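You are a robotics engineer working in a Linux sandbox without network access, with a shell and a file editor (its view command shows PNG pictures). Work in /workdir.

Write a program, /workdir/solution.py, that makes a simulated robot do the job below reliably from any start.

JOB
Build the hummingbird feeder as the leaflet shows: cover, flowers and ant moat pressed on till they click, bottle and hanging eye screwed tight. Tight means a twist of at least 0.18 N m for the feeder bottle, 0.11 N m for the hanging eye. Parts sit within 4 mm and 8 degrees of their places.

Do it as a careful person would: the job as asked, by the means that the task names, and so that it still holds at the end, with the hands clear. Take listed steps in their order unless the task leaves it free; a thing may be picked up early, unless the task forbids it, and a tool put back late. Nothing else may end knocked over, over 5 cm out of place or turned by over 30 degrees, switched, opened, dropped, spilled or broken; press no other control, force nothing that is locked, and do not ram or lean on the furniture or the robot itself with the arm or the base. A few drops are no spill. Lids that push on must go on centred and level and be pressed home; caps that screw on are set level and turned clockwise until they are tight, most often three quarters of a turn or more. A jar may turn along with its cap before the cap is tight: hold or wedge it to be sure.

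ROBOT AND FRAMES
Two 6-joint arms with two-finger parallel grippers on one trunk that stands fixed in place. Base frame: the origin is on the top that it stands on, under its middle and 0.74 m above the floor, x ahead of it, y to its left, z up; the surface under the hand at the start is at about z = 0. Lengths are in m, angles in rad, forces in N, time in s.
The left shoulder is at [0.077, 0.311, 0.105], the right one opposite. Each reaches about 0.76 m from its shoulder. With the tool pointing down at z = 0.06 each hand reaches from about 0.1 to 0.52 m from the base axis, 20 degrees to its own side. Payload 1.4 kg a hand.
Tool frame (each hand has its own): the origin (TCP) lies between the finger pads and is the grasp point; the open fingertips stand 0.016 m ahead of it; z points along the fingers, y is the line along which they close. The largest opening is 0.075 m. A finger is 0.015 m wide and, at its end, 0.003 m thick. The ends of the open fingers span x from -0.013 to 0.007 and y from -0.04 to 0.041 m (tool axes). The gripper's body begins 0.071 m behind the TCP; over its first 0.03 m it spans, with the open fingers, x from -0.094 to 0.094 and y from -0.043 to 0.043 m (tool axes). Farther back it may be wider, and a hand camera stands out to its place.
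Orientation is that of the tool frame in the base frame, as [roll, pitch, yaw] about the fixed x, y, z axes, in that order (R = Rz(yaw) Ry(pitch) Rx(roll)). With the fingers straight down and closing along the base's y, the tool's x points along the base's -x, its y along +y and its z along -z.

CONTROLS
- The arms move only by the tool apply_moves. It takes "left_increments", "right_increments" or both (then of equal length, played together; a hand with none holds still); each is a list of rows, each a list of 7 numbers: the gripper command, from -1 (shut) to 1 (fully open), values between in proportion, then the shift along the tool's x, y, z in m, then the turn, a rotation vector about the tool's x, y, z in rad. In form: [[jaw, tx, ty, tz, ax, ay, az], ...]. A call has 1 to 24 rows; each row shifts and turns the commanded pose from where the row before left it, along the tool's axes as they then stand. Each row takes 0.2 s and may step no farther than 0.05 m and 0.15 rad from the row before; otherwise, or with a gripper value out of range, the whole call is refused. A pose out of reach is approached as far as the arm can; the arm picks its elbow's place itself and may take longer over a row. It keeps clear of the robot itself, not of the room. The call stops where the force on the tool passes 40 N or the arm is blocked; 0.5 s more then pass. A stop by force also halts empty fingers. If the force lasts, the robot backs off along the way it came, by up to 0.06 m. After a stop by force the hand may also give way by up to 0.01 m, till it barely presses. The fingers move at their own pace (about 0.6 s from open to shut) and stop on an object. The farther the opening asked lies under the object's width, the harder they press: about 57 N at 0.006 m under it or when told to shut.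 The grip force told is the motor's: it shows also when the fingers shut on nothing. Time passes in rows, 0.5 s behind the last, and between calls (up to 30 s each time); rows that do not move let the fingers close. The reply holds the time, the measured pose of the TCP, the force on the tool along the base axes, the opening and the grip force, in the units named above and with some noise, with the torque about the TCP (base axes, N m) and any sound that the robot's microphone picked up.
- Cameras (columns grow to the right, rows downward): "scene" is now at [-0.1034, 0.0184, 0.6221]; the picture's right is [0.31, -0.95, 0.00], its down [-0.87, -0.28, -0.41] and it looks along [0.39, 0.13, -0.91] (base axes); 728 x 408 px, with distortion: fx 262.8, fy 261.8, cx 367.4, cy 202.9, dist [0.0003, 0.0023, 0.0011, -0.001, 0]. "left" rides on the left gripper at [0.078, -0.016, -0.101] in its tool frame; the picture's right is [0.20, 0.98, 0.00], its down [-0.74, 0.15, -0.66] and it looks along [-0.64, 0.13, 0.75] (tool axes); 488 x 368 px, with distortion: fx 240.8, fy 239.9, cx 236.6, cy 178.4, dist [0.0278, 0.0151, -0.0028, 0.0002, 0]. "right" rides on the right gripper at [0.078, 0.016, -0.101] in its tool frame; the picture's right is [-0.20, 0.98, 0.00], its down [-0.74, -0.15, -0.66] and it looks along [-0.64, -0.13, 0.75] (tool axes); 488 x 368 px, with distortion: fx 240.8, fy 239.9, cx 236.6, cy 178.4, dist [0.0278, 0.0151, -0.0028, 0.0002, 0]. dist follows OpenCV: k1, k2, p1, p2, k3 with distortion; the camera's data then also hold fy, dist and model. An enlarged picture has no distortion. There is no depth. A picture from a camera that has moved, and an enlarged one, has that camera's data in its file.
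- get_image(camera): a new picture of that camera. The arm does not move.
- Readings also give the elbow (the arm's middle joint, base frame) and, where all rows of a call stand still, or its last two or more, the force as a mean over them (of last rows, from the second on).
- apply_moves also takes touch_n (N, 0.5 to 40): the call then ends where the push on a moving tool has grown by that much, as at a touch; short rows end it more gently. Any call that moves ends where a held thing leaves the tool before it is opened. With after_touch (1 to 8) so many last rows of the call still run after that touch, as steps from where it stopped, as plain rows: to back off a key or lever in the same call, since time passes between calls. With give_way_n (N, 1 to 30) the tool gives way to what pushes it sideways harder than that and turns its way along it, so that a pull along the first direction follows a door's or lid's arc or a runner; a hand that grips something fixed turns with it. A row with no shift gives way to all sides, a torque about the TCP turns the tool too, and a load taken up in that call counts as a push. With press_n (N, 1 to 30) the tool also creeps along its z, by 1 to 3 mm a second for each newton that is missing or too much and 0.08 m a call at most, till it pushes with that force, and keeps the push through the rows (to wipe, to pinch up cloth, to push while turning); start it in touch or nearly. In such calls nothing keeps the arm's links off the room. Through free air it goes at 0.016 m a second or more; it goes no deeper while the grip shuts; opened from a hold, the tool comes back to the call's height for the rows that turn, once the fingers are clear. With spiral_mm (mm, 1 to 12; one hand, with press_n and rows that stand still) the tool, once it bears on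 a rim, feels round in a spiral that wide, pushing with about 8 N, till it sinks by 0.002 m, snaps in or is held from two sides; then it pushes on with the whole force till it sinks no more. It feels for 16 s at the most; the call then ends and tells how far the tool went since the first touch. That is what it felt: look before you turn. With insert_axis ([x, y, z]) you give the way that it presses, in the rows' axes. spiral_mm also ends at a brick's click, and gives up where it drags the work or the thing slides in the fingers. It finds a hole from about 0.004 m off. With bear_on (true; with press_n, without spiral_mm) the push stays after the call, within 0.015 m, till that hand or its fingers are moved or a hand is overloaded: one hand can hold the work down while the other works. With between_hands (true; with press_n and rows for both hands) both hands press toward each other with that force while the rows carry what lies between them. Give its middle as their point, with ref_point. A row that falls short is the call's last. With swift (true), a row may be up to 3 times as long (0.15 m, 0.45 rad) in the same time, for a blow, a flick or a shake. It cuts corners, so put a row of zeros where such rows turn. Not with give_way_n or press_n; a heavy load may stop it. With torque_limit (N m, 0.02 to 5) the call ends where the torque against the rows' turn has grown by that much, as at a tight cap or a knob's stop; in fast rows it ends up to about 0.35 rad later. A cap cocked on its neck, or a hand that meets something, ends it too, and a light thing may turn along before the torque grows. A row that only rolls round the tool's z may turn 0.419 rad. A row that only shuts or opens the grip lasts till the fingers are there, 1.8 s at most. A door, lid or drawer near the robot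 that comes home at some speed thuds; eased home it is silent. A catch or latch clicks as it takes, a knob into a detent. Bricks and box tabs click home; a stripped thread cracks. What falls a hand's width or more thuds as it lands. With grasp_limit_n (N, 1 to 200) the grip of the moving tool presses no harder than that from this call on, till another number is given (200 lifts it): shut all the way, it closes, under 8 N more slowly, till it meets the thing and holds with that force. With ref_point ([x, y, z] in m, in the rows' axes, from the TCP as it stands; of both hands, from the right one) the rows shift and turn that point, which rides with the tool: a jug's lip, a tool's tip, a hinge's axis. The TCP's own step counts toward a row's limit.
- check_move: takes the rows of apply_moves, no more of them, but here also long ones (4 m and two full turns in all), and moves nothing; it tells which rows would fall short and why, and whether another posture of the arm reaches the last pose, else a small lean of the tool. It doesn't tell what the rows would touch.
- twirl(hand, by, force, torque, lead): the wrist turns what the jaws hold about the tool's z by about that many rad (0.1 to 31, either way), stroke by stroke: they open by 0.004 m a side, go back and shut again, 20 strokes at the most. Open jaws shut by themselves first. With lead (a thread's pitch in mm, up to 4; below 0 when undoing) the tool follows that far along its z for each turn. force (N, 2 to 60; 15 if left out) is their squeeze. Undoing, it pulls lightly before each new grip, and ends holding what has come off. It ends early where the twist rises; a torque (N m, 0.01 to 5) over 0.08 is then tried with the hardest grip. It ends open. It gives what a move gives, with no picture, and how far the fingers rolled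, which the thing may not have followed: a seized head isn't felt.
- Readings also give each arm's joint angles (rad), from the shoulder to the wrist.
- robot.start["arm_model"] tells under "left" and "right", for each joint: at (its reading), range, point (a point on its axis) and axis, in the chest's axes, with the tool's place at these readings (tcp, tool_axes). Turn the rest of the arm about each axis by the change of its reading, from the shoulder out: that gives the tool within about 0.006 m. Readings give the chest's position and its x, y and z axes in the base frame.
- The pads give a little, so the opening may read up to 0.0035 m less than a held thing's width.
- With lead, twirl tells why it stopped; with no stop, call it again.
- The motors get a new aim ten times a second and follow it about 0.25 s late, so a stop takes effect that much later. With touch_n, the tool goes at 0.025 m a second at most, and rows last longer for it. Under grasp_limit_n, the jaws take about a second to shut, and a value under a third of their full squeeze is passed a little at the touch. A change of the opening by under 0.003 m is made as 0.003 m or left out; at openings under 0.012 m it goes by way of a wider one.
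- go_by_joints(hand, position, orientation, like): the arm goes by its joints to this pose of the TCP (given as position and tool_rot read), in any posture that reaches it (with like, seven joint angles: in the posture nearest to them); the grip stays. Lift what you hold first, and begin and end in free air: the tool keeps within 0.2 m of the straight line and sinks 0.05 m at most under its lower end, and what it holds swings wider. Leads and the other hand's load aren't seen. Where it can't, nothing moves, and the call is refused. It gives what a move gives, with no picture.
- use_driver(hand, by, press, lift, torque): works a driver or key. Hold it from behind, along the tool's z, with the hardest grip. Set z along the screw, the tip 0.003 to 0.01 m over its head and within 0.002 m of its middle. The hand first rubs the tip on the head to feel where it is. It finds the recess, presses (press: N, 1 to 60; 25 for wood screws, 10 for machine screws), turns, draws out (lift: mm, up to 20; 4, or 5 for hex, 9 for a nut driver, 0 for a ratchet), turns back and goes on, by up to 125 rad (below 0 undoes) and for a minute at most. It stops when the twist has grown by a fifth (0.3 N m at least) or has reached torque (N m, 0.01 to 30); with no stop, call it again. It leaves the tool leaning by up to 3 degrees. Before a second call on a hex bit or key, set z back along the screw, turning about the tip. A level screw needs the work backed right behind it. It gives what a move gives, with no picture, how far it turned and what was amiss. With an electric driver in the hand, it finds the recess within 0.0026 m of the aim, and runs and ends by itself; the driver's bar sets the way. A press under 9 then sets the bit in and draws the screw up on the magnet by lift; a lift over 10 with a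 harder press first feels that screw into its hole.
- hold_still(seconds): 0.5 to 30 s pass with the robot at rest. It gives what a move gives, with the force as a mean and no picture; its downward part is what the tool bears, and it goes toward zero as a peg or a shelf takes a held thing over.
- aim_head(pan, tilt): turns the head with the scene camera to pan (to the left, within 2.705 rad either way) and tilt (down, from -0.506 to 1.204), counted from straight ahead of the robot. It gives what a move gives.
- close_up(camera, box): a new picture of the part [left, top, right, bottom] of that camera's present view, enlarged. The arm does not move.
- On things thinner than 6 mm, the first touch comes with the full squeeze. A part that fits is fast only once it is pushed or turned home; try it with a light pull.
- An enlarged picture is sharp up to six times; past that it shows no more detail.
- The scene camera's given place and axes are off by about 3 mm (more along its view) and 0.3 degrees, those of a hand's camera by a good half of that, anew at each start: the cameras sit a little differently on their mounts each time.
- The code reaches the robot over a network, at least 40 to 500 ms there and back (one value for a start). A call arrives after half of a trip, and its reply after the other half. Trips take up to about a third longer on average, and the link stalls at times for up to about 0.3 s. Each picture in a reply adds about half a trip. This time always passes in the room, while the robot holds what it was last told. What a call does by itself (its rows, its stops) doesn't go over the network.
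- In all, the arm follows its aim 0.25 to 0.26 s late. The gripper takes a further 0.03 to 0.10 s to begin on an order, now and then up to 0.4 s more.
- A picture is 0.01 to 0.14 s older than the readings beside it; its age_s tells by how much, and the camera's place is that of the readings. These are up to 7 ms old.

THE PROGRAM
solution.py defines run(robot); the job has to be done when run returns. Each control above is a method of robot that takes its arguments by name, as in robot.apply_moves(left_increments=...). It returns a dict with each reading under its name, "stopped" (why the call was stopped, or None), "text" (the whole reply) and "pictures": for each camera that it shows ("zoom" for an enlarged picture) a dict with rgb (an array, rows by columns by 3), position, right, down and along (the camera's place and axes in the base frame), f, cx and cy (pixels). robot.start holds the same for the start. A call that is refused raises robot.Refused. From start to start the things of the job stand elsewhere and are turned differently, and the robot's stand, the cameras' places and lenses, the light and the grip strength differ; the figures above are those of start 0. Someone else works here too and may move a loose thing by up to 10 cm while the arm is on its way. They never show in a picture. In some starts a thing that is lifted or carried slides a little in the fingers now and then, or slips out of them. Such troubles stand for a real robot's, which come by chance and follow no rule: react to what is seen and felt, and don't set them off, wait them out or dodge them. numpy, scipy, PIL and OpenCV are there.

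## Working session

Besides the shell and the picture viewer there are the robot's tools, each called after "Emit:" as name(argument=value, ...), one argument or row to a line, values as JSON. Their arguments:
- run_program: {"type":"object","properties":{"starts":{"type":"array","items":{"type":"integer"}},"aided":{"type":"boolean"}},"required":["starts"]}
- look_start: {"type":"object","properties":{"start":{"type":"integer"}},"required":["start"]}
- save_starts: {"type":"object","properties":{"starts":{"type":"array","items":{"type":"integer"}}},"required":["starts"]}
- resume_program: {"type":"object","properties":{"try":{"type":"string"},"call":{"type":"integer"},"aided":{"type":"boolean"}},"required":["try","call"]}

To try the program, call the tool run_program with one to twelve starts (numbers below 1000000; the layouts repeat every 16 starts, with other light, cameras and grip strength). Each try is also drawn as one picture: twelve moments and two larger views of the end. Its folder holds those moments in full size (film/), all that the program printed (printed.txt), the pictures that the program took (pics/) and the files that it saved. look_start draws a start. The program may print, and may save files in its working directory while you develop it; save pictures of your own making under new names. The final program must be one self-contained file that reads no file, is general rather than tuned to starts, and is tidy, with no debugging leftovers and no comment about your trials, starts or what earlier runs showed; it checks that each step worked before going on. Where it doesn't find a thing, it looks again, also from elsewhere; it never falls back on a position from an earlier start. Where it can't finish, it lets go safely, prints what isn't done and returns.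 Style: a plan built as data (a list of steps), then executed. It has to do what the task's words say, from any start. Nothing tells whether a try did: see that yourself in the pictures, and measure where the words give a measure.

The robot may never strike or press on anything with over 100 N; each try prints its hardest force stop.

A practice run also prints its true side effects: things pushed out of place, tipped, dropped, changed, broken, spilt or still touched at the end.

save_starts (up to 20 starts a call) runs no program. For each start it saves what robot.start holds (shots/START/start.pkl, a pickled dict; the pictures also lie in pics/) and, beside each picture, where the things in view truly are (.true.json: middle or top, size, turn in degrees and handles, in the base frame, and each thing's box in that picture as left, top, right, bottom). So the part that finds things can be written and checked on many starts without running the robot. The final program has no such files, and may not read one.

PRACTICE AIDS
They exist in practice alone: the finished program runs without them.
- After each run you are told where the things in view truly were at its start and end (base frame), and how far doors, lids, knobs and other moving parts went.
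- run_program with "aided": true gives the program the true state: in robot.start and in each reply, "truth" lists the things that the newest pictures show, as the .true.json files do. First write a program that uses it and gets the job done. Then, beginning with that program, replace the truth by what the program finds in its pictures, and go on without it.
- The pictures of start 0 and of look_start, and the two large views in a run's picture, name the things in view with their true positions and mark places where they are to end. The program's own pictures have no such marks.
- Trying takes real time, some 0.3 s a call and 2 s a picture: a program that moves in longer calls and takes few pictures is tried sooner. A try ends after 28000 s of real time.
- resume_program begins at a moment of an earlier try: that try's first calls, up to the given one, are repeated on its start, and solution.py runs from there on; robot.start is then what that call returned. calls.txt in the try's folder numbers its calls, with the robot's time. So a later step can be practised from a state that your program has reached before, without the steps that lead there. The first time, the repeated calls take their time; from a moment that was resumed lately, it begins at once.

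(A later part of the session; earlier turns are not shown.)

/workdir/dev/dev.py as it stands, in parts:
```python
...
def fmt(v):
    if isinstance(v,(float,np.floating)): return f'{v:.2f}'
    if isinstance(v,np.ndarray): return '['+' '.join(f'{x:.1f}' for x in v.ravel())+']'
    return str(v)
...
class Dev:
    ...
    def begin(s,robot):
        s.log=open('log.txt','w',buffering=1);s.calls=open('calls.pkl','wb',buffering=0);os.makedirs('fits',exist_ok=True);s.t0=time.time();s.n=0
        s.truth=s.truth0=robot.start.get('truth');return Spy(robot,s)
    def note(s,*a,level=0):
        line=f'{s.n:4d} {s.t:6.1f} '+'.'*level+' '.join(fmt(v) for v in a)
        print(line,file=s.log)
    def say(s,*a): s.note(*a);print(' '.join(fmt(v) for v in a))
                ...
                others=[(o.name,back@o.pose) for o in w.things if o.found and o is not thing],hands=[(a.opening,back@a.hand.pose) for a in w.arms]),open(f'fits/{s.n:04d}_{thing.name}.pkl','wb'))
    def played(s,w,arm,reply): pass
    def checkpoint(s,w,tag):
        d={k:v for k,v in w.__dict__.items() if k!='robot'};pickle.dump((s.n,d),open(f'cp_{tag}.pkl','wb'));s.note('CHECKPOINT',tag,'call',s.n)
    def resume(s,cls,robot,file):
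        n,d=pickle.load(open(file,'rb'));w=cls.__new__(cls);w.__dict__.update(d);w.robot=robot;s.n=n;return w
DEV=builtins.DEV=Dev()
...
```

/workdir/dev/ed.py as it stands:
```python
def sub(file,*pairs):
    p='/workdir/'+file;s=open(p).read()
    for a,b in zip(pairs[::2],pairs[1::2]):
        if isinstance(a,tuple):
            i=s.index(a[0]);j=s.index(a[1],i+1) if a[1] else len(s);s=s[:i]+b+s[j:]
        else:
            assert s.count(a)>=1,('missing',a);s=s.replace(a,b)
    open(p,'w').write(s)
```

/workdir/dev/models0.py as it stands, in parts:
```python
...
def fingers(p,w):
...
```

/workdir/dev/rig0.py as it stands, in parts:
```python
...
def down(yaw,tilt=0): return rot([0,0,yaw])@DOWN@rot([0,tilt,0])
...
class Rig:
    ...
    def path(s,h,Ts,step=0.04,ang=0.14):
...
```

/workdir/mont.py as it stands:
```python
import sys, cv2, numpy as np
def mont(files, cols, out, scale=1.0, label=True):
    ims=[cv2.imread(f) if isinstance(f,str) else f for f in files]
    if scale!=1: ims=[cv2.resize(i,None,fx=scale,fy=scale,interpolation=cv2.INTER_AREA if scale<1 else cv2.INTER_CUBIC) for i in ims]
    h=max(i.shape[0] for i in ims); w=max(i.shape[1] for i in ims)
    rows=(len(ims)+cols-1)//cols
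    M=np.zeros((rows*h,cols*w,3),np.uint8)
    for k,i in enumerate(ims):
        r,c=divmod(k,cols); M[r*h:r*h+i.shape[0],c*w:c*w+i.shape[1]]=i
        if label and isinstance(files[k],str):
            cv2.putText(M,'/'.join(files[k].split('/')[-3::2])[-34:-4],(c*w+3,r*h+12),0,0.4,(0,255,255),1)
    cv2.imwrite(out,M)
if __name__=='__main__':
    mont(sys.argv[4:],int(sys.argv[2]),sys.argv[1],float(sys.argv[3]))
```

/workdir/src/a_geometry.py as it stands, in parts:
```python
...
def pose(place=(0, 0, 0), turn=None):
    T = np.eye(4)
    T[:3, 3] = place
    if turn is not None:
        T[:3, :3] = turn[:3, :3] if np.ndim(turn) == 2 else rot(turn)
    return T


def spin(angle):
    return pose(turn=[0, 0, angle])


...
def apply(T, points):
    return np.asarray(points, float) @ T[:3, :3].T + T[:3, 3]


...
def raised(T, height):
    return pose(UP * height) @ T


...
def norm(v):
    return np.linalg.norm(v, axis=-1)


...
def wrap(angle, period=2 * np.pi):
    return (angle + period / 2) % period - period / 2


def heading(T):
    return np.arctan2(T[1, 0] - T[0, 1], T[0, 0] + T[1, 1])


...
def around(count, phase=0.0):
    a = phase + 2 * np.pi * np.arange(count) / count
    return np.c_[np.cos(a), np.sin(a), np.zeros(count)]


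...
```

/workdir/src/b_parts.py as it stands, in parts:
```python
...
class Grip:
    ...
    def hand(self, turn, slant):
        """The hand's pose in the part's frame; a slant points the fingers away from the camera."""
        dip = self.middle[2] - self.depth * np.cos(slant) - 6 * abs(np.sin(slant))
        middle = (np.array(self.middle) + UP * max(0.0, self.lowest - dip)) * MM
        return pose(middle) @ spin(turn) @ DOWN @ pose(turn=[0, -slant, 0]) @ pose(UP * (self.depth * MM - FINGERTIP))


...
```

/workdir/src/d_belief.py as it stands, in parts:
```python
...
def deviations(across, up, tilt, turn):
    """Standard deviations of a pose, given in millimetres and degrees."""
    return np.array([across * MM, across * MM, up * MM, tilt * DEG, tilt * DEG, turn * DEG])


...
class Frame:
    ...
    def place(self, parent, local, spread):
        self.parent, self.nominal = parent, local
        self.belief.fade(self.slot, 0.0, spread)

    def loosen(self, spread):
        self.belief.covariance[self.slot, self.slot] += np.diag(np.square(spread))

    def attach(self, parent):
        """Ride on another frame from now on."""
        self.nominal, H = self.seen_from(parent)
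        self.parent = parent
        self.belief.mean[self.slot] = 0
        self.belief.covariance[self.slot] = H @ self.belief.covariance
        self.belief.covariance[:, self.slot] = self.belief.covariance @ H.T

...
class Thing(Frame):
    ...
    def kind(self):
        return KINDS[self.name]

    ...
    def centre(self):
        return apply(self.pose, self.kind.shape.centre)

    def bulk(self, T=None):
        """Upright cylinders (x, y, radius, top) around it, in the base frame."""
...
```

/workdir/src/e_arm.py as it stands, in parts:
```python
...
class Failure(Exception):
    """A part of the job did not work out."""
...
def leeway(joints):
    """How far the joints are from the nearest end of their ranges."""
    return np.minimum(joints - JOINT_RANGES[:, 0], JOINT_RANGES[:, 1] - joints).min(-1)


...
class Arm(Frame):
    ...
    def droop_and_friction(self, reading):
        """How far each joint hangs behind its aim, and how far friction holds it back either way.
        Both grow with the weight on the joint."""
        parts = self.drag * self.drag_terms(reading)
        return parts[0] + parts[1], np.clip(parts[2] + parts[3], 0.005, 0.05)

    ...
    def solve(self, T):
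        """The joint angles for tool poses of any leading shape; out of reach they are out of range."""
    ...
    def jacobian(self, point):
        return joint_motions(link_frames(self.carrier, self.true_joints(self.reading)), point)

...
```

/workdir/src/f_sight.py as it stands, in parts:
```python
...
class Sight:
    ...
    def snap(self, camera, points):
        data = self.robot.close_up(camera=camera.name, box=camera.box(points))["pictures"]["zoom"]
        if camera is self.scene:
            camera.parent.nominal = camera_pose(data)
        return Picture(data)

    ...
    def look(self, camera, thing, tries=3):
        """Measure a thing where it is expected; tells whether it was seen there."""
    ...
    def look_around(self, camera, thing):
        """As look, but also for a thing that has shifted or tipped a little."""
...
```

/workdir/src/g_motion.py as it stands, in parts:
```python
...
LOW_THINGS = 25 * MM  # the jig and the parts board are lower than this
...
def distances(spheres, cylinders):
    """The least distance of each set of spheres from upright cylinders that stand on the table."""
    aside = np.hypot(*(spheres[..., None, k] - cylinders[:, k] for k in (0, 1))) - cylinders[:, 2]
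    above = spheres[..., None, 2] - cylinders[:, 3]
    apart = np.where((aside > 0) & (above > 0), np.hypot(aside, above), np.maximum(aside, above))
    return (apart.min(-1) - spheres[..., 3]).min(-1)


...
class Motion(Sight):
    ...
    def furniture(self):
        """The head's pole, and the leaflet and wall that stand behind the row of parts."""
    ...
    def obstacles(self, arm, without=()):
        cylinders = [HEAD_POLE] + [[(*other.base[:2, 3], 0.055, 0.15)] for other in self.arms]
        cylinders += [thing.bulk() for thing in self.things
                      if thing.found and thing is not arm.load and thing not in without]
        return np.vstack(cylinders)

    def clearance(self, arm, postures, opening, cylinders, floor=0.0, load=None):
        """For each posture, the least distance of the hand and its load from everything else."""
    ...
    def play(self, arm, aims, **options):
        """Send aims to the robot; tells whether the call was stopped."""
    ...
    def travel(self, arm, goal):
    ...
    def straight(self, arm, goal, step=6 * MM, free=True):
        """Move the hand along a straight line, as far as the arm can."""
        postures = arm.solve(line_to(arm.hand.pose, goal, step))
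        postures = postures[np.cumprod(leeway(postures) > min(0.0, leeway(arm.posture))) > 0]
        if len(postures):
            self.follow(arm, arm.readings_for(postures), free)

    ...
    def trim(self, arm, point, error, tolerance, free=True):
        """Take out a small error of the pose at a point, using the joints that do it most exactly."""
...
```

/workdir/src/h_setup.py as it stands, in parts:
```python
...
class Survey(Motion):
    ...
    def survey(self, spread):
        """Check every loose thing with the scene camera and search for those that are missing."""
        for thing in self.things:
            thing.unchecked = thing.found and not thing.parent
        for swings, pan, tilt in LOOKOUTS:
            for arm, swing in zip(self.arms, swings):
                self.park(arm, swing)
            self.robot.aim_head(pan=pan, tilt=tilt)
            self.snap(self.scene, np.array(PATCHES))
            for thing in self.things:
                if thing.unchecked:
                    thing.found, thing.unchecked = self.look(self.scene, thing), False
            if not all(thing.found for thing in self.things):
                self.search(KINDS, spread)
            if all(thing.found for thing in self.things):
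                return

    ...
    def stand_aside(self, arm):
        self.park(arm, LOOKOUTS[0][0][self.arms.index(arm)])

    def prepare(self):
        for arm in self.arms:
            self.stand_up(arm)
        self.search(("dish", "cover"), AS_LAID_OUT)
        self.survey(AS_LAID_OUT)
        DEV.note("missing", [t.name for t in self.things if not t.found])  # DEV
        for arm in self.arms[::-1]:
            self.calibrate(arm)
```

```bash
cd /workdir && grep -v '\.\.' runs/010_start0/log.txt | grep -v candidate | cut -c1-170
```

```text
  15    5.3 .look scene dish sup 0.81 1431 sur 0 d [0.0 0.0 0.0] [0.0 0.0 0.0] at [291.8 147.7 5.9] 0.15
  16    5.3 .look scene cover sup 0.88 1033 sur 0 d [0.0 0.0 0.0] [0.0 0.0 0.0] at [189.5 -144.5 -0.0] 0.12
  21   28.6 .look scene dish sup 0.80 1491 sur 0 d [-0.0 -0.0 0.3] [0.1 -0.0 -0.0] at [291.7 147.9 5.9] 0.14
  22   28.6 .look scene cover sup 0.88 1055 sur 0 d [0.1 0.1 0.3] [0.2 -0.0 -0.0] at [189.6 -144.3 -0.0] 0.17
  35   28.6 .look scene moat sup 0.84 488 sur 0 d [0.0 0.0 0.0] [0.0 0.0 0.0] at [289.6 -313.3 -0.1] 0.09
  36   28.6 .look scene valve sup 0.87 413 sur 0 d [0.0 0.0 0.0] [0.0 0.0 0.0] at [296.9 1.8 -0.0] 0.07
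  37   28.6 .look scene bottle sup 0.83 530 sur 0 d [0.0 0.0 0.0] [0.0 0.0 0.0] at [387.5 475.0 4.0] 0.18
  38   28.6 .look scene perch sup 0.95 147 sur 0 d [0.0 0.0 0.0] [0.0 0.0 0.0] at [434.9 -148.6 0.0] 0.11
  39   28.6 .look scene perch sup 0.95 165 sur 0 d [0.0 0.0 0.0] [0.0 0.0 0.0] at [361.2 -80.0 -0.0] 0.10
  40   28.6 .look scene perch sup 0.91 175 sur 0 d [0.0 0.0 0.0] [0.0 0.0 0.0] at [338.7 -226.2 -0.0] 0.09
  41   28.6 .look scene perch sup 0.95 150 sur 0 d [0.0 0.0 0.0] [0.0 0.0 0.0] at [419.5 -15.9 0.0] 0.09
  42   28.6 .look scene flower sup 0.70 101 sur 0 d [0.0 0.0 0.0] [0.0 0.0 0.0] at [303.6 400.4 6.0] 0.08
  43   28.6 .look scene flower sup 0.74 101 sur 0 d [0.0 0.0 0.0] [0.0 0.0 0.0] at [297.7 345.7 6.0] 0.14
  44   28.6 .look scene flower sup 0.73 104 sur 0 d [0.0 0.0 0.0] [0.0 0.0 0.0] at [309.7 455.0 6.0] 0.07
  45   28.6 .look scene flower sup 0.78 99 sur 0 d [0.0 0.0 0.0] [0.0 0.0 0.0] at [315.6 509.7 6.0] 0.08
  46   28.6 .look scene ring sup 0.96 163 sur 0 d [0.0 0.0 0.0] [0.0 0.0 0.0] at [374.0 359.8 21.1] 0.03
  47   28.6 .look scene eye sup 0.92 114 sur 0 d [0.0 0.0 0.0] [0.0 0.0 0.0] at [380.6 419.5 3.9] 0.05
  47   28.6 missing []
  49   55.4 fingers right 0.99 [-1.2 -1.6 3.0 0.9 -5.1 1.2]
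  50   55.4 .look right cover sup 0.88 883 sur 6 d [6.3 13.8 9.8] [-3.9 0.7 -3.5] at [188.7 -145.0 0.0] 0.12
  53   63.6 fingers right 0.95 [-1.2 -1.7 3.1 0.0 -5.8 0.6]
  54   63.6 .look right cover sup 0.92 923 sur 10 d [-9.1 4.2 -5.1] [0.9 -0.5 -0.1] at [188.2 -145.1 0.1] 0.10
  57   71.9 fingers right 0.96 [-1.1 -1.6 3.1 0.5 -6.5 1.2]
  58   71.9 .look right cover sup 0.85 858 sur 22 d [3.5 -7.0 -1.9] [0.7 -0.9 -0.6] at [187.2 -144.0 0.2] 0.08
  61   81.9 fingers right 0.97 [-1.1 -1.5 3.1 0.9 -6.4 1.5]
  62   81.9 .look right cover sup 0.92 948 sur 5 d [-0.1 1.3 3.3] [-0.2 0.1 0.1] at [187.0 -143.8 0.2] 0.07
  65   88.9 fingers right 0.97 [-1.1 -1.5 3.2 1.0 -6.5 1.6]
  66   88.9 .look right dish sup 0.81 1374 sur 19 d [-3.6 10.3 6.7] [-1.1 -0.5 0.2] at [288.5 149.1 5.7] 0.03
  68   93.6 fingers right 0.96 [-1.1 -1.5 3.2 1.1 -6.6 1.7]
  69   93.6 .look right dish sup 0.84 1576 sur 6 d [-1.9 -1.0 1.0] [-0.3 0.1 0.3] at [288.4 149.4 5.7] 0.06
  69   93.6 calibrated right [-31.6 4.2 -1.2 42.5 -61.1 17.6 0.0 -0.7 -2.1 -4.0 0.6 0.0 1.0 -0.2 0.4 -0.1 -1.0 0.2] [10.5 -4.8 0.3 -10.9 -11.4 -0.4] [-0.2 0.4 -0.6 -2.5 5
  73  107.8 fingers left 0.98 [1.6 -0.1 -2.3 -1.7 -3.3 -1.6]
  74  107.8 .look left dish sup 0.76 1417 sur 5 d [-17.7 5.8 4.4] [-2.7 -2.6 -2.4] at [288.3 149.4 5.6] 0.05
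  77  115.5 fingers left 0.93 [1.6 -0.2 -2.3 -2.3 -3.4 -2.3]
  78  115.5 .look left dish sup 0.79 1426 sur 8 d [3.9 0.8 -7.7] [0.4 0.7 0.4] at [287.6 149.6 5.7] 0.06
  81  125.3 fingers left 0.97 [1.7 -0.4 -2.3 -2.9 -3.6 -3.1]
  82  125.3 .look left dish sup 0.81 1485 sur 9 d [2.7 -0.0 -4.3] [0.0 0.6 1.6] at [287.1 149.7 5.7] 0.06
  85  132.5 fingers left 0.99 [1.7 -0.4 -2.2 -3.0 -3.9 -3.3]
  86  132.5 .look left dish sup 0.74 1632 sur 9 d [1.3 2.2 1.6] [0.2 -0.4 -0.3] at [286.5 149.6 5.8] 0.08
  89  140.5 fingers left 0.98 [1.7 -0.4 -2.2 -3.0 -4.1 -3.2]
  90  140.5 .look left cover sup 0.82 987 sur 16 d [-4.3 4.0 4.0] [-0.5 -0.3 -0.8] at [184.3 -142.6 0.3] 0.08
  92  145.8 fingers left 0.99 [1.7 -0.4 -2.2 -3.1 -4.2 -3.4]
  93  145.8 .look left cover sup 0.81 977 sur 4 d [0.8 0.8 0.9] [-0.6 0.2 0.1] at [184.2 -142.6 0.3] 0.12
  93  145.8 calibrated left [-7.9 4.6 -0.2 48.7 -41.4 -3.8 0.0 -0.0 -1.6 -3.2 0.0 -0.0 1.4 0.0 0.9 -0.6 0.8 0.2] [9.7 0.0 0.1 3.1 -8.4 -0.1] [0.4 -0.1 -0.2 -1.0 6.4 -1.1]
  96  159.4 missing [] 163.41
  96  159.4 dish [285.6 150.1 19.8] 0.02
  96  159.4 cover [184.2 -142.6 14.3] 67.12
  96  159.4 moat [284.4 -311.3 16.6] -4.09
  96  159.4 valve [291.0 3.8 8.9] 1.13
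  96  159.4 bottle [381.2 476.9 58.4] 4.54
  96  159.4 perch [414.6 -151.0 4.8] -161.89
  96  159.4 perch [340.2 -76.3 4.8] 175.12
  96  159.4 perch [318.9 -217.9 4.8] 159.43
  96  159.4 perch [398.5 -11.0 4.8] 172.75
  96  159.4 flower [297.7 402.9 15.5] -6.01
  96  159.4 flower [291.9 348.2 15.5] -5.44
  96  159.4 flower [303.7 457.6 15.5] 53.40
  96  159.4 flower [309.5 512.3 15.5] 53.29
  96  159.4 ring [368.6 362.7 23.0] -0.50
  96  159.4 eye [375.0 422.3 24.7] 83.42
  96  159.4 CHECKPOINT cal call 96
```

```bash
cd /workdir && cat > src/i_hands.py <<'E'
from h_setup import *  # BUILD


# --------------------------------------------------------------------------------------
# Handling: choosing a hold, picking up, passing from arm to arm by way of the table, letting go
# --------------------------------------------------------------------------------------

SLANTS = np.arange(-0.2, 0.95, 0.1)
HOVER = 15 * MM
JAW_MARGIN = 16 * MM
RELAY_COST = 1.0
NO_WAY = 1e3


@dataclass
class Hold:
    """A grip with the hand's pose in the part's frame."""
    grip: Grip
    slant: float
    hand: np.ndarray

    def turned(self, angle):
        return Hold(self.grip, self.slant, spin(angle) @ self.hand)

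    @property
    def opening(self):
        return min(WIDEST, self.grip.width * MM + JAW_MARGIN)


@lru_cache
def holds_for(name):
    return [Hold(grip, slant, grip.hand(turn, slant))
            for grip in KINDS[name].grips for turn in grip.headings for slant in SLANTS]


class Handling(Survey):
    def overhang(self, thing, T, hands):
        """How far a thing at a pose stands up above the fingertips."""
        return thing.bulk(T)[:, 3].max() - hands[..., 2, 3] - FINGERTIP * hands[..., 2, 2]

    def efforts(self, arm, thing, T, at_seat=False):
        """For each hold (rows) and each of its like turns (columns), how awkward it is with the thing at a pose."""
        holds, turns = holds_for(thing.name), thing.kind.turns()
        hands = T @ np.array([spin(turn) for turn in turns]) @ np.array([[hold.hand] for hold in holds])
        above = hands.copy()
        above[..., 2, 3] += np.maximum(self.overhang(thing, T, hands), thing.kind.entry * MM) + HOVER
        postures, offset = arm.solve(hands), arm.reading - arm.posture
        spare = np.minimum(leeway(postures + offset), leeway(arm.solve(above) + offset))
        without = [other for other in self.things if other is thing or at_seat and other.fitted]
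        cylinders = np.vstack([self.obstacles(arm, without), self.furniture()])
        room, widths = np.zeros(spare.shape), np.array([[hold.opening] for hold in holds])
        for width in np.unique(widths):
            some = (spare > 0.05) & (widths == width)
            if some.any():
                room[some] = self.clearance(arm, postures[some], width, cylinders, floor=-0.02)
        room = np.minimum(room, (hands @ arm.camera.nominal)[..., 2, 3] - LOW_THINGS - 0.022)
        reach = norm(hands[..., :2, 3] - arm.base[:2, 3])
        effort = (0.06 / np.maximum(spare, 0.01) + 4 * MM / np.maximum(room, MM) + 2 * reach ** 2
                  + 4 * (1 + hands[..., 2, 2]) + 0.05 * postures[..., 5] ** 2)
        usable = (room > 2 * MM) & np.array([[hold.grip.for_fitting or not at_seat] for hold in holds])
        return np.where(usable, effort, NO_WAY)

    def transfer(self, thing, origins, targets):
        """The cost, arm and hold of the easiest carry, given each arm's efforts at its two ends."""
        total = np.array([origin + target.min(1, keepdims=True) for origin, target in zip(origins, targets)])
        arm, hold, turn = np.unravel_index(total.argmin(), total.shape)
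        return total.min(), self.arms[arm], holds_for(thing.name)[hold].turned(thing.kind.turns()[turn])

    def free_spots(self, thing, count):
        """Poses on the bare table between the arms at which a thing may be set down."""
        dish, spots = self.all("dish")[0], []
        jig = apply(dish.pose, np.vstack([around(4, np.pi / 4) * 0.085, around(4) * 0.06]))
        cylinders = np.vstack([self.obstacles(self.arms[0], [thing]), self.furniture(), jig[:, [0, 1, 2, 2]] * [1, 1, 0, 0] + [0, 0, 0.045, 0]]
                              + [[*other.home[:2], 0.06, 0] for other in self.things if other.kind.rest and other.found])
        for x, y, turn in self.random.uniform([0.08, -0.2, -np.pi], [0.45, 0.25, np.pi], (3000, 3)):
            T = pose([x, y, 0]) @ spin(turn)
            if len(spots) < count and distances(thing.bulk(T)[:, [0, 1, 3, 2]] * [1, 1, 0, 1], cylinders) > 0.012:
                spots.append(T)
        return spots

    def next_carry(self, thing, goal):
        """The cost, arm and hold with which to carry a thing to its seat; also a spot where it
        has to be set down and taken anew, if that is the easier way."""
        origins = [self.efforts(arm, thing, thing.pose) for arm in self.arms]
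        targets = [self.efforts(arm, thing, goal, at_seat=True) for arm in self.arms]
        ways = [(*self.transfer(thing, origins, targets), None)]
        for spot in self.free_spots(thing, 60) if ways[0][0] > 2 + RELAY_COST else []:
            between = [self.efforts(arm, thing, spot) for arm in self.arms]
            cost, arm, hold = self.transfer(thing, origins, between)
            ways.append((cost + self.transfer(thing, between, targets)[0] + RELAY_COST, arm, hold, spot))
        return min(ways, key=lambda way: way[0])

    def move_jaws(self, arm, opening, squeeze=200.0):
        arm.jaw = opening
        self.play(arm, [arm.aim] * 2, grasp_limit_n=squeeze)

    def relax(self, arm):
        """Take all strain off the joints where they stand."""
        self.play(arm, np.linspace(arm.aim, arm.reading + arm.droop_and_friction(arm.reading)[0], 4)[1:])

    def make_way(self, arm):
        self.stand_aside(self.arms[arm is self.arms[0]])

    def align(self, arm, frame, measure, tolerance, tries=5):
        """Bring the hand or its load to a goal, which measure() finds anew after each move."""
        for attempt in range(tries + 1):
            goal = measure()
            error = gap(frame.pose, goal)
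            DEV.note("  align", error[:3] / MM, error[3:] / DEG)  # DEV
            if np.abs(error / tolerance).max() < 1 + 0.1 * attempt or attempt == tries:
                return error
            self.trim(arm, frame.pose[:3, 3], error, tolerance, free=False)

    def pick(self, arm, thing, hold):
        def measure():
            if not self.look_around(arm.camera, thing):
                thing.found = False
                raise Failure(f"the {thing.name} is not where it was")
            return thing.pose @ hold.hand

        self.make_way(arm)
        height = self.overhang(thing, thing.pose, thing.pose @ hold.hand) + HOVER
        arm.jaw = hold.opening
        self.travel(arm, arm.solve(raised(thing.pose @ hold.hand, height)))
        self.align(arm, arm.hand, lambda: raised(measure(), height), deviations(2.5, 8, 2, 3), 3)
        self.straight(arm, raised(thing.pose @ hold.hand, 0.5 * MM))
        self.align(arm, arm.hand, measure, deviations(1.2, 1.0, 1.2, 2), 4)
        self.move_jaws(arm, 0.0, thing.kind.squeeze)
        DEV.note("gripped", thing.name, arm.opening / MM, hold.grip.width)  # DEV
        if not -5 < arm.opening / MM - hold.grip.width < 3:
            raise Failure(f"the fingers did not close on the {thing.name}")
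        thing.attach(arm.hand)
        thing.loosen(deviations(0.7, 0.5, 1.2, 1.5))
        arm.load = thing
        self.straight(arm, raised(arm.hand.pose, max(thing.kind.entry * MM + HOVER, 0.025)), 4 * MM, free=False)
        self.check_load(arm)

    def check_load(self, arm):
        """See how the load lies in the fingers."""
        thing = arm.load
        if arm.opening < 1.5 * MM or not self.look_around(arm.camera, thing):
            raise Failure(f"the {thing.name} has slipped from the fingers")

    def release(self, arm, host=None, opening=None):
        """Open the fingers; the load stays on its host, or on the table."""
        self.relax(arm)
        thing, arm.load = arm.load, None
        thing.attach(host)
        thing.loosen(deviations(0.7, 1.5, 1.5, 1.5))
        self.move_jaws(arm, min(WIDEST, opening or arm.opening + 12 * MM))

    def withdraw(self, arm, thing):
        height = self.overhang(thing, thing.pose, arm.hand.pose) + HOVER
        if height > 0:
            self.straight(arm, raised(arm.hand.pose, height))

    def set_down(self, arm, spot):
        thing = arm.load
        self.travel(arm, arm.solve(raised(spot, HOVER + 10 * MM) @ inv(thing.local)))
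        self.check_load(arm)
        self.straight(arm, raised(spot, -3 * MM) @ inv(thing.local), 4 * MM, free=False)
        self.release(arm)
        thing.place(None, pose([*thing.pose[:2, 3], 0]) @ spin(heading(thing.pose)), deviations(3, 0.5, 0.3, 3))
        self.withdraw(arm, thing)
E
PYTHONPATH=dev python3 - <<'E'
from ed import sub
sub('src/h_setup.py','''        DEV.note("missing"''','''        for thing in self.things:
            thing.home = thing.centre
        self.all("dish")[0].fitted = True
        DEV.note("missing"''')
E
cat > tmp/p1.py <<'E'
import sys;sys.path.insert(0,'/workdir/dev')
from dev import *
from i_hands import *
DEV.log=open('/dev/null','w')
for run in ('010_start0','010_start15'):
    w=DEV.resume(Handling,None,f'runs/{run}/cp_cal.pkl')
    for t in w.things:t.home=t.centre
    dish=w.all('dish')[0];dish.fitted=True;D=dish.pose
    Z=lambda z,x=0:pose([x*MM,0,z*MM])
    goals=[('valve',D@Z(4))]+[('perch',D@spin(k*np.pi/2)@Z(11.8,62.7)) for k in range(4)]+[('cover',D@Z(21))]+[('flower',D@spin(np.pi/4+k*np.pi/2)@Z(22.7,42)@spin(-np.pi/4-k*np.pi/2)) for k in range(1)]+[('ring',D@Z(31.7+17)),('bottle',D@Z(35.7)),('moat',D@Z(133)),('eye',D@Z(156.5))]
    for n,g in goals:
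        for t in w.all(n):
            t0=time.time()
            o=[w.efforts(a,t,t.pose) for a in w.arms];tg=[w.efforts(a,t,g,True) for a in w.arms];d=w.transfer(t,o,tg)
            c,arm,h,spot=w.next_carry(t,g)
            print(n,fmt(t.centre[:2]/MM),'direct %.1f %s %.1f'%(d[0],d[1].name,d[2].slant),'| best %.1f'%c,arm.name,'slant %.1f'%h.slant,spot is not None and fmt(spot[:2,3]/MM),'%.1fs'%(time.time()-t0))
E
OMP_NUM_THREADS=1 python3 tmp/p1.py
```

```text
valve [291.0 3.8] direct 0.9 left 0.1 | best 0.9 left slant 0.1 False 0.2s
perch [414.6 -151.0] direct 3.4 right 0.6 | best 3.3 right slant 0.0 [94.5 55.4] 0.5s
perch [340.2 -76.3] direct 1.8 left 0.1 | best 1.8 left slant 0.1 False 0.0s
perch [318.9 -217.9] direct 1000.5 right 0.0 | best 3.1 right slant 0.0 [143.9 11.3] 0.5s
perch [398.5 -11.0] direct 1.7 left 0.1 | best 1.7 left slant 0.1 False 0.0s
perch [414.6 -151.0] direct 1000.3 left 0.0 | best 3.1 right slant 0.0 [111.3 45.3] 0.5s
perch [340.2 -76.3] direct 1000.3 left 0.0 | best 3.1 right slant 0.0 [185.4 -35.9] 0.5s
perch [318.9 -217.9] direct 1000.3 left 0.0 | best 2.9 right slant 0.0 [128.3 -1.3] 0.6s
perch [398.5 -11.0] direct 1000.3 left 0.0 | best 3.0 left slant 0.1 [99.3 89.9] 0.5s
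perch [414.6 -151.0] direct 1.6 right 0.2 | best 1.6 right slant 0.2 False 0.0s
perch [340.2 -76.3] direct 1.3 left 0.2 | best 1.3 left slant 0.2 False 0.0s
perch [318.9 -217.9] direct 1.4 right 0.2 | best 1.4 right slant 0.2 False 0.0s
perch [398.5 -11.0] direct 1.2 left 0.1 | best 1.2 left slant 0.1 False 0.0s
perch [414.6 -151.0] direct 1.6 right 0.1 | best 1.6 right slant 0.1 False 0.0s
perch [340.2 -76.3] direct 1.5 left 0.2 | best 1.5 left slant 0.2 False 0.0s
perch [318.9 -217.9] direct 2.0 right -0.2 | best 2.0 right slant -0.2 False 0.0s
perch [398.5 -11.0] direct 1.5 left 0.1 | best 1.5 left slant 0.1 False 0.0s
cover [184.2 -142.6] direct 1.2 left 0.2 | best 1.2 left slant 0.2 False 0.1s
flower [297.7 402.9] direct 1.0 left 0.1 | best 1.0 left slant 0.1 False 0.0s
flower [291.9 348.2] direct 0.8 left 0.0 | best 0.8 left slant 0.0 False 0.0s
flower [303.7 457.6] direct 1.3 left -0.2 | best 1.3 left slant -0.2 False 0.0s
flower [309.5 512.3] direct 0.9 left 0.0 | best 0.9 left slant 0.0 False 0.0s
ring [368.6 362.7] direct 0.9 left 0.0 | best 0.9 left slant 0.0 False 0.1s
bottle [381.2 476.9] direct 1.2 left 0.2 | best 1.2 left slant 0.2 False 0.1s
moat [284.4 -311.3] direct 2.6 right 0.6 | best 2.6 right slant 0.6 False 0.1s
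eye [375.0 422.3] direct 2.4 left 0.5 | best 2.4 left slant 0.5 False 0.0s
valve [191.5 201.8] direct 0.8 left 0.0 | best 0.8 left slant 0.0 False 0.1s
perch [233.4 -189.4] direct 1000.5 right 0.2 | best 3.4 right slant 0.1 [241.7 -81.6] 0.6s
perch [241.4 97.8] direct 1.1 left 0.1 | best 1.1 left slant 0.1 False 0.0s
perch [187.1 -102.3] direct 1000.4 right 0.1 | best 3.2 left slant 0.1 [153.5 120.3] 0.5s
perch [333.8 43.0] direct 1.3 left 0.1 | best 1.3 left slant 0.1 False 0.0s
perch [233.4 -189.4] direct 1000.4 left 0.0 | best 3.2 right slant 0.1 [268.8 -51.8] 0.5s
perch [241.4 97.8] direct 0.9 left 0.0 | best 0.9 left slant 0.0 False 0.0s
perch [187.1 -102.3] direct 1.7 left -0.1 | best 1.7 left slant -0.1 False 0.0s
perch [333.8 43.0] direct 1.1 left 0.0 | best 1.1 left slant 0.0 False 0.0s
perch [233.4 -189.4] direct 2.3 right 0.4 | best 2.3 right slant 0.4 False 0.0s
perch [241.4 97.8] direct 1.1 left 0.1 | best 1.1 left slant 0.1 False 0.0s
perch [187.1 -102.3] direct 1.2 left 0.1 | best 1.2 left slant 0.1 False 0.0s
perch [333.8 43.0] direct 1.1 left 0.0 | best 1.1 left slant 0.0 False 0.0s
perch [233.4 -189.4] direct 1000.5 right 0.2 | best 3.6 right slant 0.2 [200.9 147.8] 0.5s
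perch [241.4 97.8] direct 1.4 left -0.1 | best 1.4 left slant -0.1 False 0.0s
perch [187.1 -102.3] direct 1.5 left 0.1 | best 1.5 left slant 0.1 False 0.0s
perch [333.8 43.0] direct 1.4 left 0.1 | best 1.4 left slant 0.1 False 0.0s
cover [160.0 25.2] direct 0.9 left 0.1 | best 0.9 left slant 0.1 False 0.1s
flower [452.4 394.1] direct 1.1 left 0.1 | best 1.1 left slant 0.1 False 0.0s
flower [557.5 521.7] direct 3.1 left 0.4 | best 3.1 left slant 0.4 False 0.6s
flower [522.3 479.0] direct 2.0 left 0.4 | best 2.0 left slant 0.4 False 0.0s
flower [487.4 436.7] direct 1.3 left 0.2 | best 1.3 left slant 0.2 False 0.0s
ring [524.8 364.1] direct 1.4 left 0.2 | best 1.4 left slant 0.2 False 0.1s
bottle [598.0 452.6] direct 3.1 left 0.7 | best 3.1 left slant 0.7 False 1.3s
moat [82.4 -82.3] direct 1.9 left 0.3 | best 1.9 left slant 0.3 False 0.1s
eye [562.5 409.8] direct 5.1 left 0.8 | best 5.1 left slant 0.8 False 0.4s
```

```bash
cd /workdir && cat > src/j_fit.py <<'E'
from i_hands import *  # BUILD


# --------------------------------------------------------------------------------------
# Fitting: entering a seat, pressing home, screwing tight
# --------------------------------------------------------------------------------------

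@dataclass
class Seat:
    """Where a part belongs, in the frame of the part that takes it."""
    host: Thing
    local: np.ndarray

    @property
    def pose(self):
        return self.host.pose @ self.local

    def nearest(self, thing):
        """The seated pose that is turned most nearly as the thing is now."""
        turn = heading(inv(self.pose) @ thing.pose)
        folds = thing.kind.folds
        return self.pose @ spin(turn - wrap(turn, 2 * np.pi / folds) if folds else turn)

    def offset(self, thing):
        """How far the thing is from being seated, in the seat's axes."""
        return gap(np.eye(4), inv(self.nearest(thing)) @ thing.pose)


class Fitting(Handling):
    def present(self, arm, seat):
        """Carry the load to a place above its seat."""
        thing = arm.load
        turns = thing.kind.turns()
        effort = self.efforts(arm, thing, seat.pose, at_seat=True, holds=[Hold(arm.hold.grip, 0, inv(thing.local))])[0]
        goal = seat.pose @ spin(turns[effort.argmin()])
        self.travel(arm, arm.solve(raised(goal, thing.kind.entry * MM + HOVER) @ inv(thing.local)))

    def hover(self, arm, seat, height, tolerance, tries):
        """Line the load up at a height over the mouth of its seat."""
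        thing = arm.load

        def measure():
            self.check_load(arm)
            if not self.look_around(arm.camera, seat.host):
                raise Failure(f"the {seat.host.name} cannot be seen")
            return seat.nearest(thing) @ pose(UP * (thing.kind.entry * MM + height))

        return self.align(arm, thing, measure, tolerance, tries)

    def lower(self, arm, seat, height):
        """Move the load straight to a height over its seated pose."""
        thing = arm.load
        self.straight(arm, seat.nearest(thing) @ pose(UP * height) @ inv(thing.local), 3 * MM, free=False)

    def push(self, arm, force, point, depth=0.0):
        """Bear down on a point with a force that remains after sinking by a depth."""
        J = arm.jacobian(point)
        sinking = np.linalg.solve(J, [0, 0, -1, 0, 0, 0])
        droop, friction = arm.droop_and_friction(arm.reading)
        aim = arm.reading + droop + sinking * depth + np.clip(sinking, -1, 1) * friction - J[2] * force / STIFFNESS
        count = int(np.abs(aim - arm.aim).max() / 0.015) + 2
        return self.play(arm, [*np.linspace(arm.aim, aim, count)[1:], aim, aim, aim])
E
PYTHONPATH=dev python3 - <<'E'
from ed import sub
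sub('src/i_hands.py','T, at_seat=False):','T, at_seat=False, holds=None):','holds, turns = holds_for(thing.name), thing','holds, turns = holds or holds_for(thing.name), thing','arm.load = thing\n','arm.load, arm.hold = thing, hold\n')
sub('dev/dev.py',"    def played(s,w,arm,reply): pass","""    def played(s,w,arm,reply): s.note('  at',arm.name,arm.hand.pose[:3,3]/MM,'F',arm.force,'M',arm.moment*100,'w',arm.opening/MM,'strain',arm.strain,level=2)
    def shot(s,w,cam,T,r,tag):
        P=w.snap(cam,T+around(8)@cam.pose[:3,:3].T*r);cv2.imwrite(f'fits/{s.n:04d}_{tag}.png',P.rgb[:,:,::-1])""")
E
cat > solution.py <<'E'
import sys;sys.path.insert(0,'/workdir/dev')
from dev import *
from j_fit import *
def run(robot):
    w=DEV.resume(Fitting,DEV.begin(robot),'/workdir/runs/010_start0/cp_cal.pkl')
    for t in w.things:t.home=t.centre
    dish=w.all('dish')[0];dish.fitted=True
    Z=lambda z,x=0:pose([x*MM,0,z*MM])
    for t,seat in [(w.all('valve')[0],Seat(dish,Z(4))),(w.all('perch')[3],Seat(dish,spin(np.pi)@Z(11.8,62.7)))]:
        c,arm,h,spot=w.next_carry(t,seat.pose)
        w.pick(arm,t,h)
        w.present(arm,seat)
        w.hover(arm,seat,HOVER,deviations(2,8,1,2),2)
        w.lower(arm,seat,t.kind.entry*MM+3*MM)
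        w.hover(arm,seat,2.5*MM,deviations(0.4,1.2,0.8,1.2),6)
        DEV.checkpoint(w,'over'+t.name)
        w.lower(arm,seat,t.kind.entry*MM-4*MM)
        w.check_load(arm);w.look(arm.camera,seat.host);o=seat.offset(t);DEV.say('off',o[:3]/MM,o[3:]/DEG)
        if o[2]>t.kind.entry*MM-2*MM: return
        w.lower(arm,seat,-2*MM)
        w.check_load(arm);w.look(arm.camera,seat.host);o=seat.offset(t);DEV.say('off',o[:3]/MM,o[3:]/DEG)
        w.release(arm,seat.host);w.withdraw(arm,t)
        w.look(arm.camera,seat.host);w.look(arm.camera,t);o=seat.offset(t);DEV.say('off',o[:3]/MM,o[3:]/DEG);t.fitted=True
E
```

```text
(no output)
```

Emit:
resume_program(
  try="010_start0",
  call=96,
)

```text
start 0: the program ran to its end; ended at 246 s after 64 calls; force stops 0; side effects: none; picture: runs/011_start0/film.png
truly, at the start (base frame, m): float valve middle [0.293, 0.004, 0.009], turned -90.0 degrees; perch middle [0.4, -0.011, 0.005], turned 173.0 degrees; perch middle [0.342, -0.076, 0.005], turned 175.0 degrees; perch middle [0.416, -0.151, 0.005], turned -162.0 degrees; perch middle [0.321, -0.217, 0.005], turned 159.0 degrees; sealing ring middle [0.371, 0.363, 0.023], turned -96.0 degrees; feeder cover middle [0.187, -0.142, 0.014], turned -113.0 degrees; flower port middle [0.312, 0.512, 0.016], turned -96.0 degrees; flower port middle [0.306, 0.457, 0.016], turned -96.0 degrees; flower port middle [0.3, 0.403, 0.016], turned -96.0 degrees; flower port middle [0.294, 0.348, 0.016], turned -96.0 degrees; feeder bottle middle [0.384, 0.477, 0.059], turned -96.0 degrees; ant moat middle [0.287, -0.311, 0.017], turned -99.0 degrees; hanging eye middle [0.378, 0.422, 0.026], turned -96.0 degrees; parts board middle [0.349, 0.433, 0.011],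 turned -96.0 degrees; feeder dish middle [0.288, 0.15, 0.02], turned -90.0 degrees
truly, at the end (base frame, m): perch middle [0.209, 0.15, 0.023], turned -180.0 degrees; perch middle [0.342, -0.076, 0.005], turned 175.0 degrees; perch middle [0.416, -0.151, 0.005], turned -162.0 degrees; perch middle [0.321, -0.217, 0.005], turned 159.0 degrees; sealing ring middle [0.371, 0.363, 0.023], turned -96.0 degrees; feeder cover middle [0.187, -0.142, 0.014], turned -113.0 degrees; flower port middle [0.312, 0.512, 0.016], turned -96.0 degrees; flower port middle [0.306, 0.457, 0.016], turned -96.0 degrees; flower port middle [0.3, 0.403, 0.016], turned -96.0 degrees; flower port middle [0.294, 0.348, 0.016], turned -96.0 degrees; feeder bottle middle [0.384, 0.477, 0.059], turned -96.0 degrees; ant moat middle [0.287, -0.311, 0.017], turned -99.0 degrees; hanging eye middle [0.378, 0.422, 0.026], turned -96.0 degrees; feeder dish middle [0.288, 0.15, 0.02], turned -90.0 degrees; parts board middle [0.349, 0.433, 0.011], turned -96.0 degrees; leaflet middle [0.565, 0.195, 0.133], turned -89.0 degrees
off [-0.6 -0.3 11.4] [0.0 0.1 0.0]
off [0.5 0.6 0.3] [0.1 0.0 0.0]
off [0.4 0.5 0.2] [-0.2 -0.1 0.0]
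off [0.2 0.1 9.0] [-0.2 -0.1 0.1]
off [0.3 -0.1 0.6] [0.3 0.1 0.2]
off [-0.7 0.3 1.1] [-0.6 4.9 0.2]
```

```bash
cd /workdir && grep -v ' follow\| route' runs/011_start0/log.txt | cut -c1-175 | sed 's/strain.*//'
```

```text
  96    0.0 ..route 3.08 0.00 3
  97  165.1 ..  at left [428.6 305.0 222.5] F [5.1 0.2 3.4] M [6.0 6.0 6.0] w 43.90 
  98  168.9 ..  at left [291.8 4.4 49.5] F [-0.6 1.4 -0.3] M [1.0 3.0 -2.0] w 43.90 
  99  168.9 .look left valve sup 0.89 684 sur 1 d [-0.3 -0.8 0.0] [-0.1 0.1 -0.1] at [290.9 3.8 -0.1] 0.10
  99  168.9   align [-1.9 0.4 -1.2] [0.1 0.1 -0.1]
 100  171.4 ..  at left [289.1 5.0 23.2] F [-0.1 0.7 0.5] M [3.0 6.0 -5.0] w 43.90 
 101  171.4 .look left valve sup 0.87 611 sur 2 d [-0.5 -0.1 0.0] [-0.0 -0.2 0.2] at [290.9 3.8 -0.1] 0.12
 101  171.4   align [0.9 -0.7 -0.8] [-0.1 0.1 -0.2]
 102  172.9 ..  at left [289.5 5.2 23.4] F [0.4 0.4 0.8] M [7.0 5.0 -4.0] w 27.00 
 102  172.9 gripped valve 27.00 28
 103  175.9 ..  at left [290.6 6.3 54.3] F [0.0 -0.7 -2.0] M [-3.0 -5.0 -1.0] w 27.00 
 104  175.9 .look left valve sup 0.85 571 sur 0 d [-0.4 0.0 0.1] [-0.1 0.4 -0.2] at [0.3 0.0 23.5] 0.41
 104  175.9 ..route 1.34 0.00 1
 105  181.1 ..  at left [284.4 150.9 64.1] F [2.4 -0.9 0.7] M [0.0 3.0 4.0] w 27.00 
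 106  181.1 .look left valve sup 0.88 572 sur 0 d [-0.0 0.0 -0.2] [0.0 -0.2 0.1] at [0.4 -0.0 23.4] 0.31
 107  181.1 .look left dish sup 0.78 1352 sur 3 d [0.8 0.3 -0.4] [-0.2 -0.0 0.2] at [285.5 150.2 5.9] 0.07
 107  181.1   align [-0.5 0.8 -1.5] [-0.0 0.2 0.0]
 108  184.6 ..  at left [284.4 150.8 51.2] F [0.5 -1.0 0.6] M [3.0 5.0 8.0] w 27.00 
 109  184.6 .look left valve sup 0.88 571 sur 0 d [-0.0 0.0 -0.1] [-0.0 -0.3 0.3] at [0.4 -0.0 23.4] 0.21
 110  184.6 .look left dish sup 0.77 1358 sur 5 d [0.9 -0.3 0.2] [0.0 0.1 -0.2] at [285.5 150.2 5.9] 0.09
 110  184.6   align [-0.2 1.1 -1.8] [0.3 0.1 -0.0]
 110  184.6 .  trim [-0.2 1.1 -1.8] [0.3 0.1 -0.0] step [0.0 8.6 0.0 0.0 -4.2 0.0]
 111  187.5 ..  at left [283.0 150.9 48.2] F [-0.6 0.9 -0.3] M [-2.0 3.0 1.0] w 27.00 
 112  187.5 .look left valve sup 0.87 570 sur 0 d [-0.0 0.0 -0.0] [-0.0 0.2 -0.1] at [0.4 -0.0 23.4] 0.61
 113  187.5 .look left dish sup 0.77 1352 sur 6 d [0.3 -0.7 -0.3] [-0.0 0.0 0.1] at [285.4 150.3 5.9] 0.11
 113  187.5   align [0.6 0.4 1.2] [-0.3 -0.4 -0.0]
 113  187.5 .  trim [0.6 0.4 1.2] [-0.3 -0.4 -0.0] step [0.0 -4.6 0.0 0.0 -3.7 0.0]
 114  190.6 ..  at left [284.4 151.4 49.9] F [-1.3 0.9 -0.1] M [-2.0 -1.0 3.0] w 27.00 
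 115  190.6 .look left valve sup 0.88 571 sur 0 d [-0.0 0.0 -0.0] [-0.0 -0.1 0.1] at [0.4 -0.0 23.4] 0.45
 116  190.6 .look left dish sup 0.76 1364 sur 13 d [0.8 0.3 -0.0] [0.1 0.1 -0.1] at [285.4 150.3 5.9] 0.11
 116  190.6   align [-0.2 0.1 -0.0] [-0.2 -0.2 -0.0]
 116  190.6 CHECKPOINT overvalve call 116
 117  193.3 ..  at left [283.5 150.4 44.6] F [-0.1 -1.2 1.5] M [6.0 2.0 5.0] w 27.00 
 118  193.3 .look left valve sup 0.90 555 sur 0 d [-0.0 -0.0 -0.0] [0.0 0.2 -0.1] at [0.4 -0.0 23.4] 0.16
 119  193.3 .look left dish sup 0.77 1349 sur 2 d [-0.3 0.1 0.2] [-0.0 -0.0 -0.1] at [285.4 150.3 5.9] 0.11
 119  193.3 off [-0.6 -0.3 11.4] [0.0 0.1 0.0]
 120  196.4 ..  at left [284.0 152.5 33.5] F [-1.4 0.7 3.2] M [-2.0 -3.0 -1.0] w 27.00 
 121  196.4 .look left valve sup 0.92 552 sur 0 d [-0.0 -0.0 0.0] [-0.0 -0.1 0.1] at [0.4 -0.0 23.4] 0.19
 122  196.4 .look left dish sup 0.74 1349 sur 6 d [0.7 -0.0 -0.2] [-0.0 0.1 0.0] at [285.4 150.3 5.9] 0.12
 122  196.4 off [0.5 0.6 0.3] [0.1 0.0 0.0]
 123  198.5 ..  at left [283.8 151.9 33.6] F [-0.6 1.3 0.5] M [-3.0 -4.0 0.0] w 27.00 
 124  199.7 ..  at left [284.0 152.1 33.7] F [-0.7 0.1 -0.2] M [-1.0 0.0 1.0] w 39.00 
 125  202.1 ..  at left [284.3 152.0 60.6] F [0.9 -1.1 -0.4] M [-2.0 -3.0 1.0] w 39.00 
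 126  202.1 .look left dish sup 0.75 1465 sur 2 d [0.5 0.0 -0.2] [0.0 0.1 -0.1] at [285.4 150.3 5.9] 0.12
 127  202.1 .look left valve sup 0.93 619 sur 0 d [0.1 -0.1 0.2] [-0.3 -0.3 0.3] at [0.1 0.6 4.2] 0.11
 127  202.1 off [0.4 0.5 0.2] [-0.2 -0.1 0.0]
 127  202.1 ..route 1.63 0.00 1
 128  207.3 ..  at left [380.7 -17.8 38.9] F [-2.2 4.2 -1.4] M [0.0 -6.0 6.0] w 22.90 
 129  207.3 .look left perch sup 0.72 281 sur 15 d [0.1 -0.1 1.6] [-0.6 1.2 0.3] at [414.4 -12.9 -0.4] 0.66
 129  207.3   align [-0.4 -1.9 0.4] [-0.4 -1.4 0.5]
 130  209.8 ..  at left [379.6 -19.6 21.3] F [2.6 -3.5 -0.1] M [-1.0 2.0 -4.0] w 22.90 
 131  209.8 .look left perch sup 0.72 280 sur 18 d [-0.1 1.2 -1.3] [0.6 -0.3 -0.0] at [414.2 -12.9 -0.2] 0.49
 131  209.8   align [1.2 0.8 -2.9] [0.6 0.7 0.2]
 131  209.8 .  trim [1.2 0.8 -2.9] [0.6 0.7 0.2] step [3.1 20.7 -23.6 18.5 0.0 0.0]
 132  212.1 ..  at left [380.4 -19.6 18.3] F [-3.0 4.1 -0.9] M [-7.0 0.0 -1.0] w 22.90 
 133  212.1 .look left perch sup 0.74 279 sur 19 d [0.5 -1.3 -0.7] [0.4 -0.3 -0.3] at [414.2 -12.9 -0.3] 0.39
 133  212.1   align [0.6 2.0 -1.7] [0.6 0.3 0.1]
 133  212.1 .  trim [0.6 2.0 -1.7] [0.6 0.3 0.1] step [0.0 0.0 7.6 -3.7 -10.0 0.0]
 134  214.5 ..  at left [380.4 -19.5 17.7] F [0.2 -0.6 4.1] M [3.0 9.0 -5.0] w 22.90 
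 135  214.5 .look left perch sup 0.73 279 sur 16 d [0.1 -0.6 -0.7] [0.4 -0.2 -0.2] at [414.2 -12.9 -0.3] 0.35
 135  214.5   align [0.5 1.5 -0.8] [0.5 0.4 0.1]
 135  214.5 .  trim [0.5 1.5 -0.8] [0.5 0.4 0.1] step [0.0 0.0 3.6 0.0 -6.6 2.9]
 136  217.1 ..  at left [380.6 -20.4 17.8] F [0.9 -0.8 0.1] M [0.0 5.0 5.0] w 22.90 
 137  217.1 .look left perch sup 0.74 279 sur 5 d [-0.1 0.3 0.1] [0.2 -0.2 0.1] at [414.2 -12.9 -0.2] 0.34
 137  217.1   align [0.0 1.4 -0.7] [0.5 0.6 0.3]
 138  218.7 ..  at left [380.5 -20.3 17.8] F [0.8 -1.1 0.7] M [-5.0 2.0 3.0] w 6.00 
 138  218.7 gripped perch 6.00 6.80
 139  221.8 ..  at left [380.5 -19.9 46.7] F [0.3 -0.8 -1.6] M [-3.0 1.0 -1.0] w 6.00 
 140  221.8 .look left perch sup 0.88 230 sur 2 d [0.1 0.3 -0.6] [0.0 0.2 0.1] at [13.6 32.4 16.7] 0.68
 140  221.8 ..route 1.58 0.00 0
 141  226.7 ..  at left [188.7 137.5 65.9] F [1.8 -1.3 0.7] M [0.0 6.0 -6.0] w 6.00 
 142  226.7 .look left perch sup 0.81 229 sur 7 d [0.1 0.2 -0.2] [-0.1 0.3 0.2] at [13.6 32.4 16.5] 0.28
 143  226.7 .look left dish sup 0.80 1185 sur 1 d [-0.8 -0.2 0.3] [0.1 -0.1 -0.0] at [285.2 150.3 5.9] 0.14
 143  226.7   align [0.5 1.1 -2.7] [0.0 0.4 0.4]
 144  230.3 ..  at left [190.6 137.6 54.2] F [-1.4 -0.7 1.5] M [4.0 1.0 5.0] w 6.00 
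 145  230.3 .look left perch sup 0.82 229 sur 3 d [0.0 0.1 -0.2] [0.0 0.2 0.1] at [13.6 32.4 16.5] 0.38
 146  230.3 .look left dish sup 0.76 1041 sur 10 d [0.8 0.4 -0.7] [-0.2 0.1 -0.0] at [285.3 150.3 5.9] 0.14
 146  230.3   align [-0.1 1.4 -2.7] [0.2 0.3 0.1]
 146  230.3 .  trim [-0.1 1.4 -2.7] [0.2 0.3 0.1] step [3.5 13.2 0.0 0.0 0.0 -2.3]
 147  233.5 ..  at left [190.9 138.9 51.2] F [-2.4 0.1 0.7] M [3.0 0.0 -6.0] w 6.00 
 148  233.5 .look left perch sup 0.87 230 sur 2 d [-0.0 0.1 -0.2] [0.2 0.0 0.1] at [13.6 32.4 16.4] 0.58
 149  233.5 .look left dish sup 0.76 990 sur 11 d [0.6 -0.1 -0.6] [-0.1 0.2 -0.2] at [285.3 150.3 5.9] 0.14
 149  233.5   align [-0.4 -0.2 0.0] [-0.5 -0.1 -0.2]
 149  233.5 CHECKPOINT overperch call 149
 150  236.3 ..  at left [189.8 138.6 44.3] F [0.8 -2.5 0.5] M [4.0 1.0 7.0] w 6.00 
 151  236.3 .look left perch sup 0.83 209 sur 3 d [0.0 0.1 -0.3] [0.1 0.1 0.1] at [13.6 32.4 16.4] 0.38
 152  236.3 .look left dish sup 0.75 961 sur 4 d [-0.2 -0.5 -0.0] [0.2 0.1 -0.0] at [285.3 150.3 5.9] 0.14
 152  236.3 off [0.2 0.1 9.0] [-0.2 -0.1 0.1]
 153  239.3 ..  at left [189.8 138.5 36.4] F [-0.8 -1.0 4.2] M [11.0 -9.0 3.0] w 6.00 
 154  239.3 .look left perch sup 0.79 193 sur 1 d [-0.0 0.1 -0.1] [0.1 0.1 0.0] at [13.6 32.4 16.4] 0.21
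 155  239.3 .look left dish sup 0.75 925 sur 4 d [-0.2 0.5 0.0] [-0.1 -0.0 0.1] at [285.3 150.3 6.0] 0.14
 155  239.3 off [0.3 -0.1 0.6] [0.3 0.1 0.2]
 156  241.3 ..  at left [190.0 138.7 36.1] F [-0.3 -0.9 0.9] M [7.0 -4.0 -1.0] w 6.00 
 157  242.6 ..  at left [189.9 138.7 36.1] F [0.3 -0.7 0.3] M [5.0 0.0 0.0] w 17.90 
 158  244.8 ..  at left [189.3 140.1 57.9] F [-1.8 -0.1 -1.4] M [-5.0 -2.0 1.0] w 17.90 
 159  244.8 .look left dish sup 0.76 1176 sur 2 d [0.1 -0.5 0.5] [-0.0 -0.1 -0.1] at [285.3 150.3 5.9] 0.15
 160  244.8 .look left perch sup 0.91 239 sur 13 d [0.8 0.9 0.2] [-0.4 3.3 3.8] at [-62.0 -0.3 12.9] 4.84
 160  244.8 off [-0.7 0.3 1.1] [-0.6 4.9 0.2]
```

```bash
cd /workdir && f=runs/011_start0/fits; python3 mont.py tmp/a.png 2 0.8 $f/0129_perch.jpg $f/0140_perch.jpg $f/0149_dish.jpg $f/0160_perch.jpg
```

```text
(no output)
```

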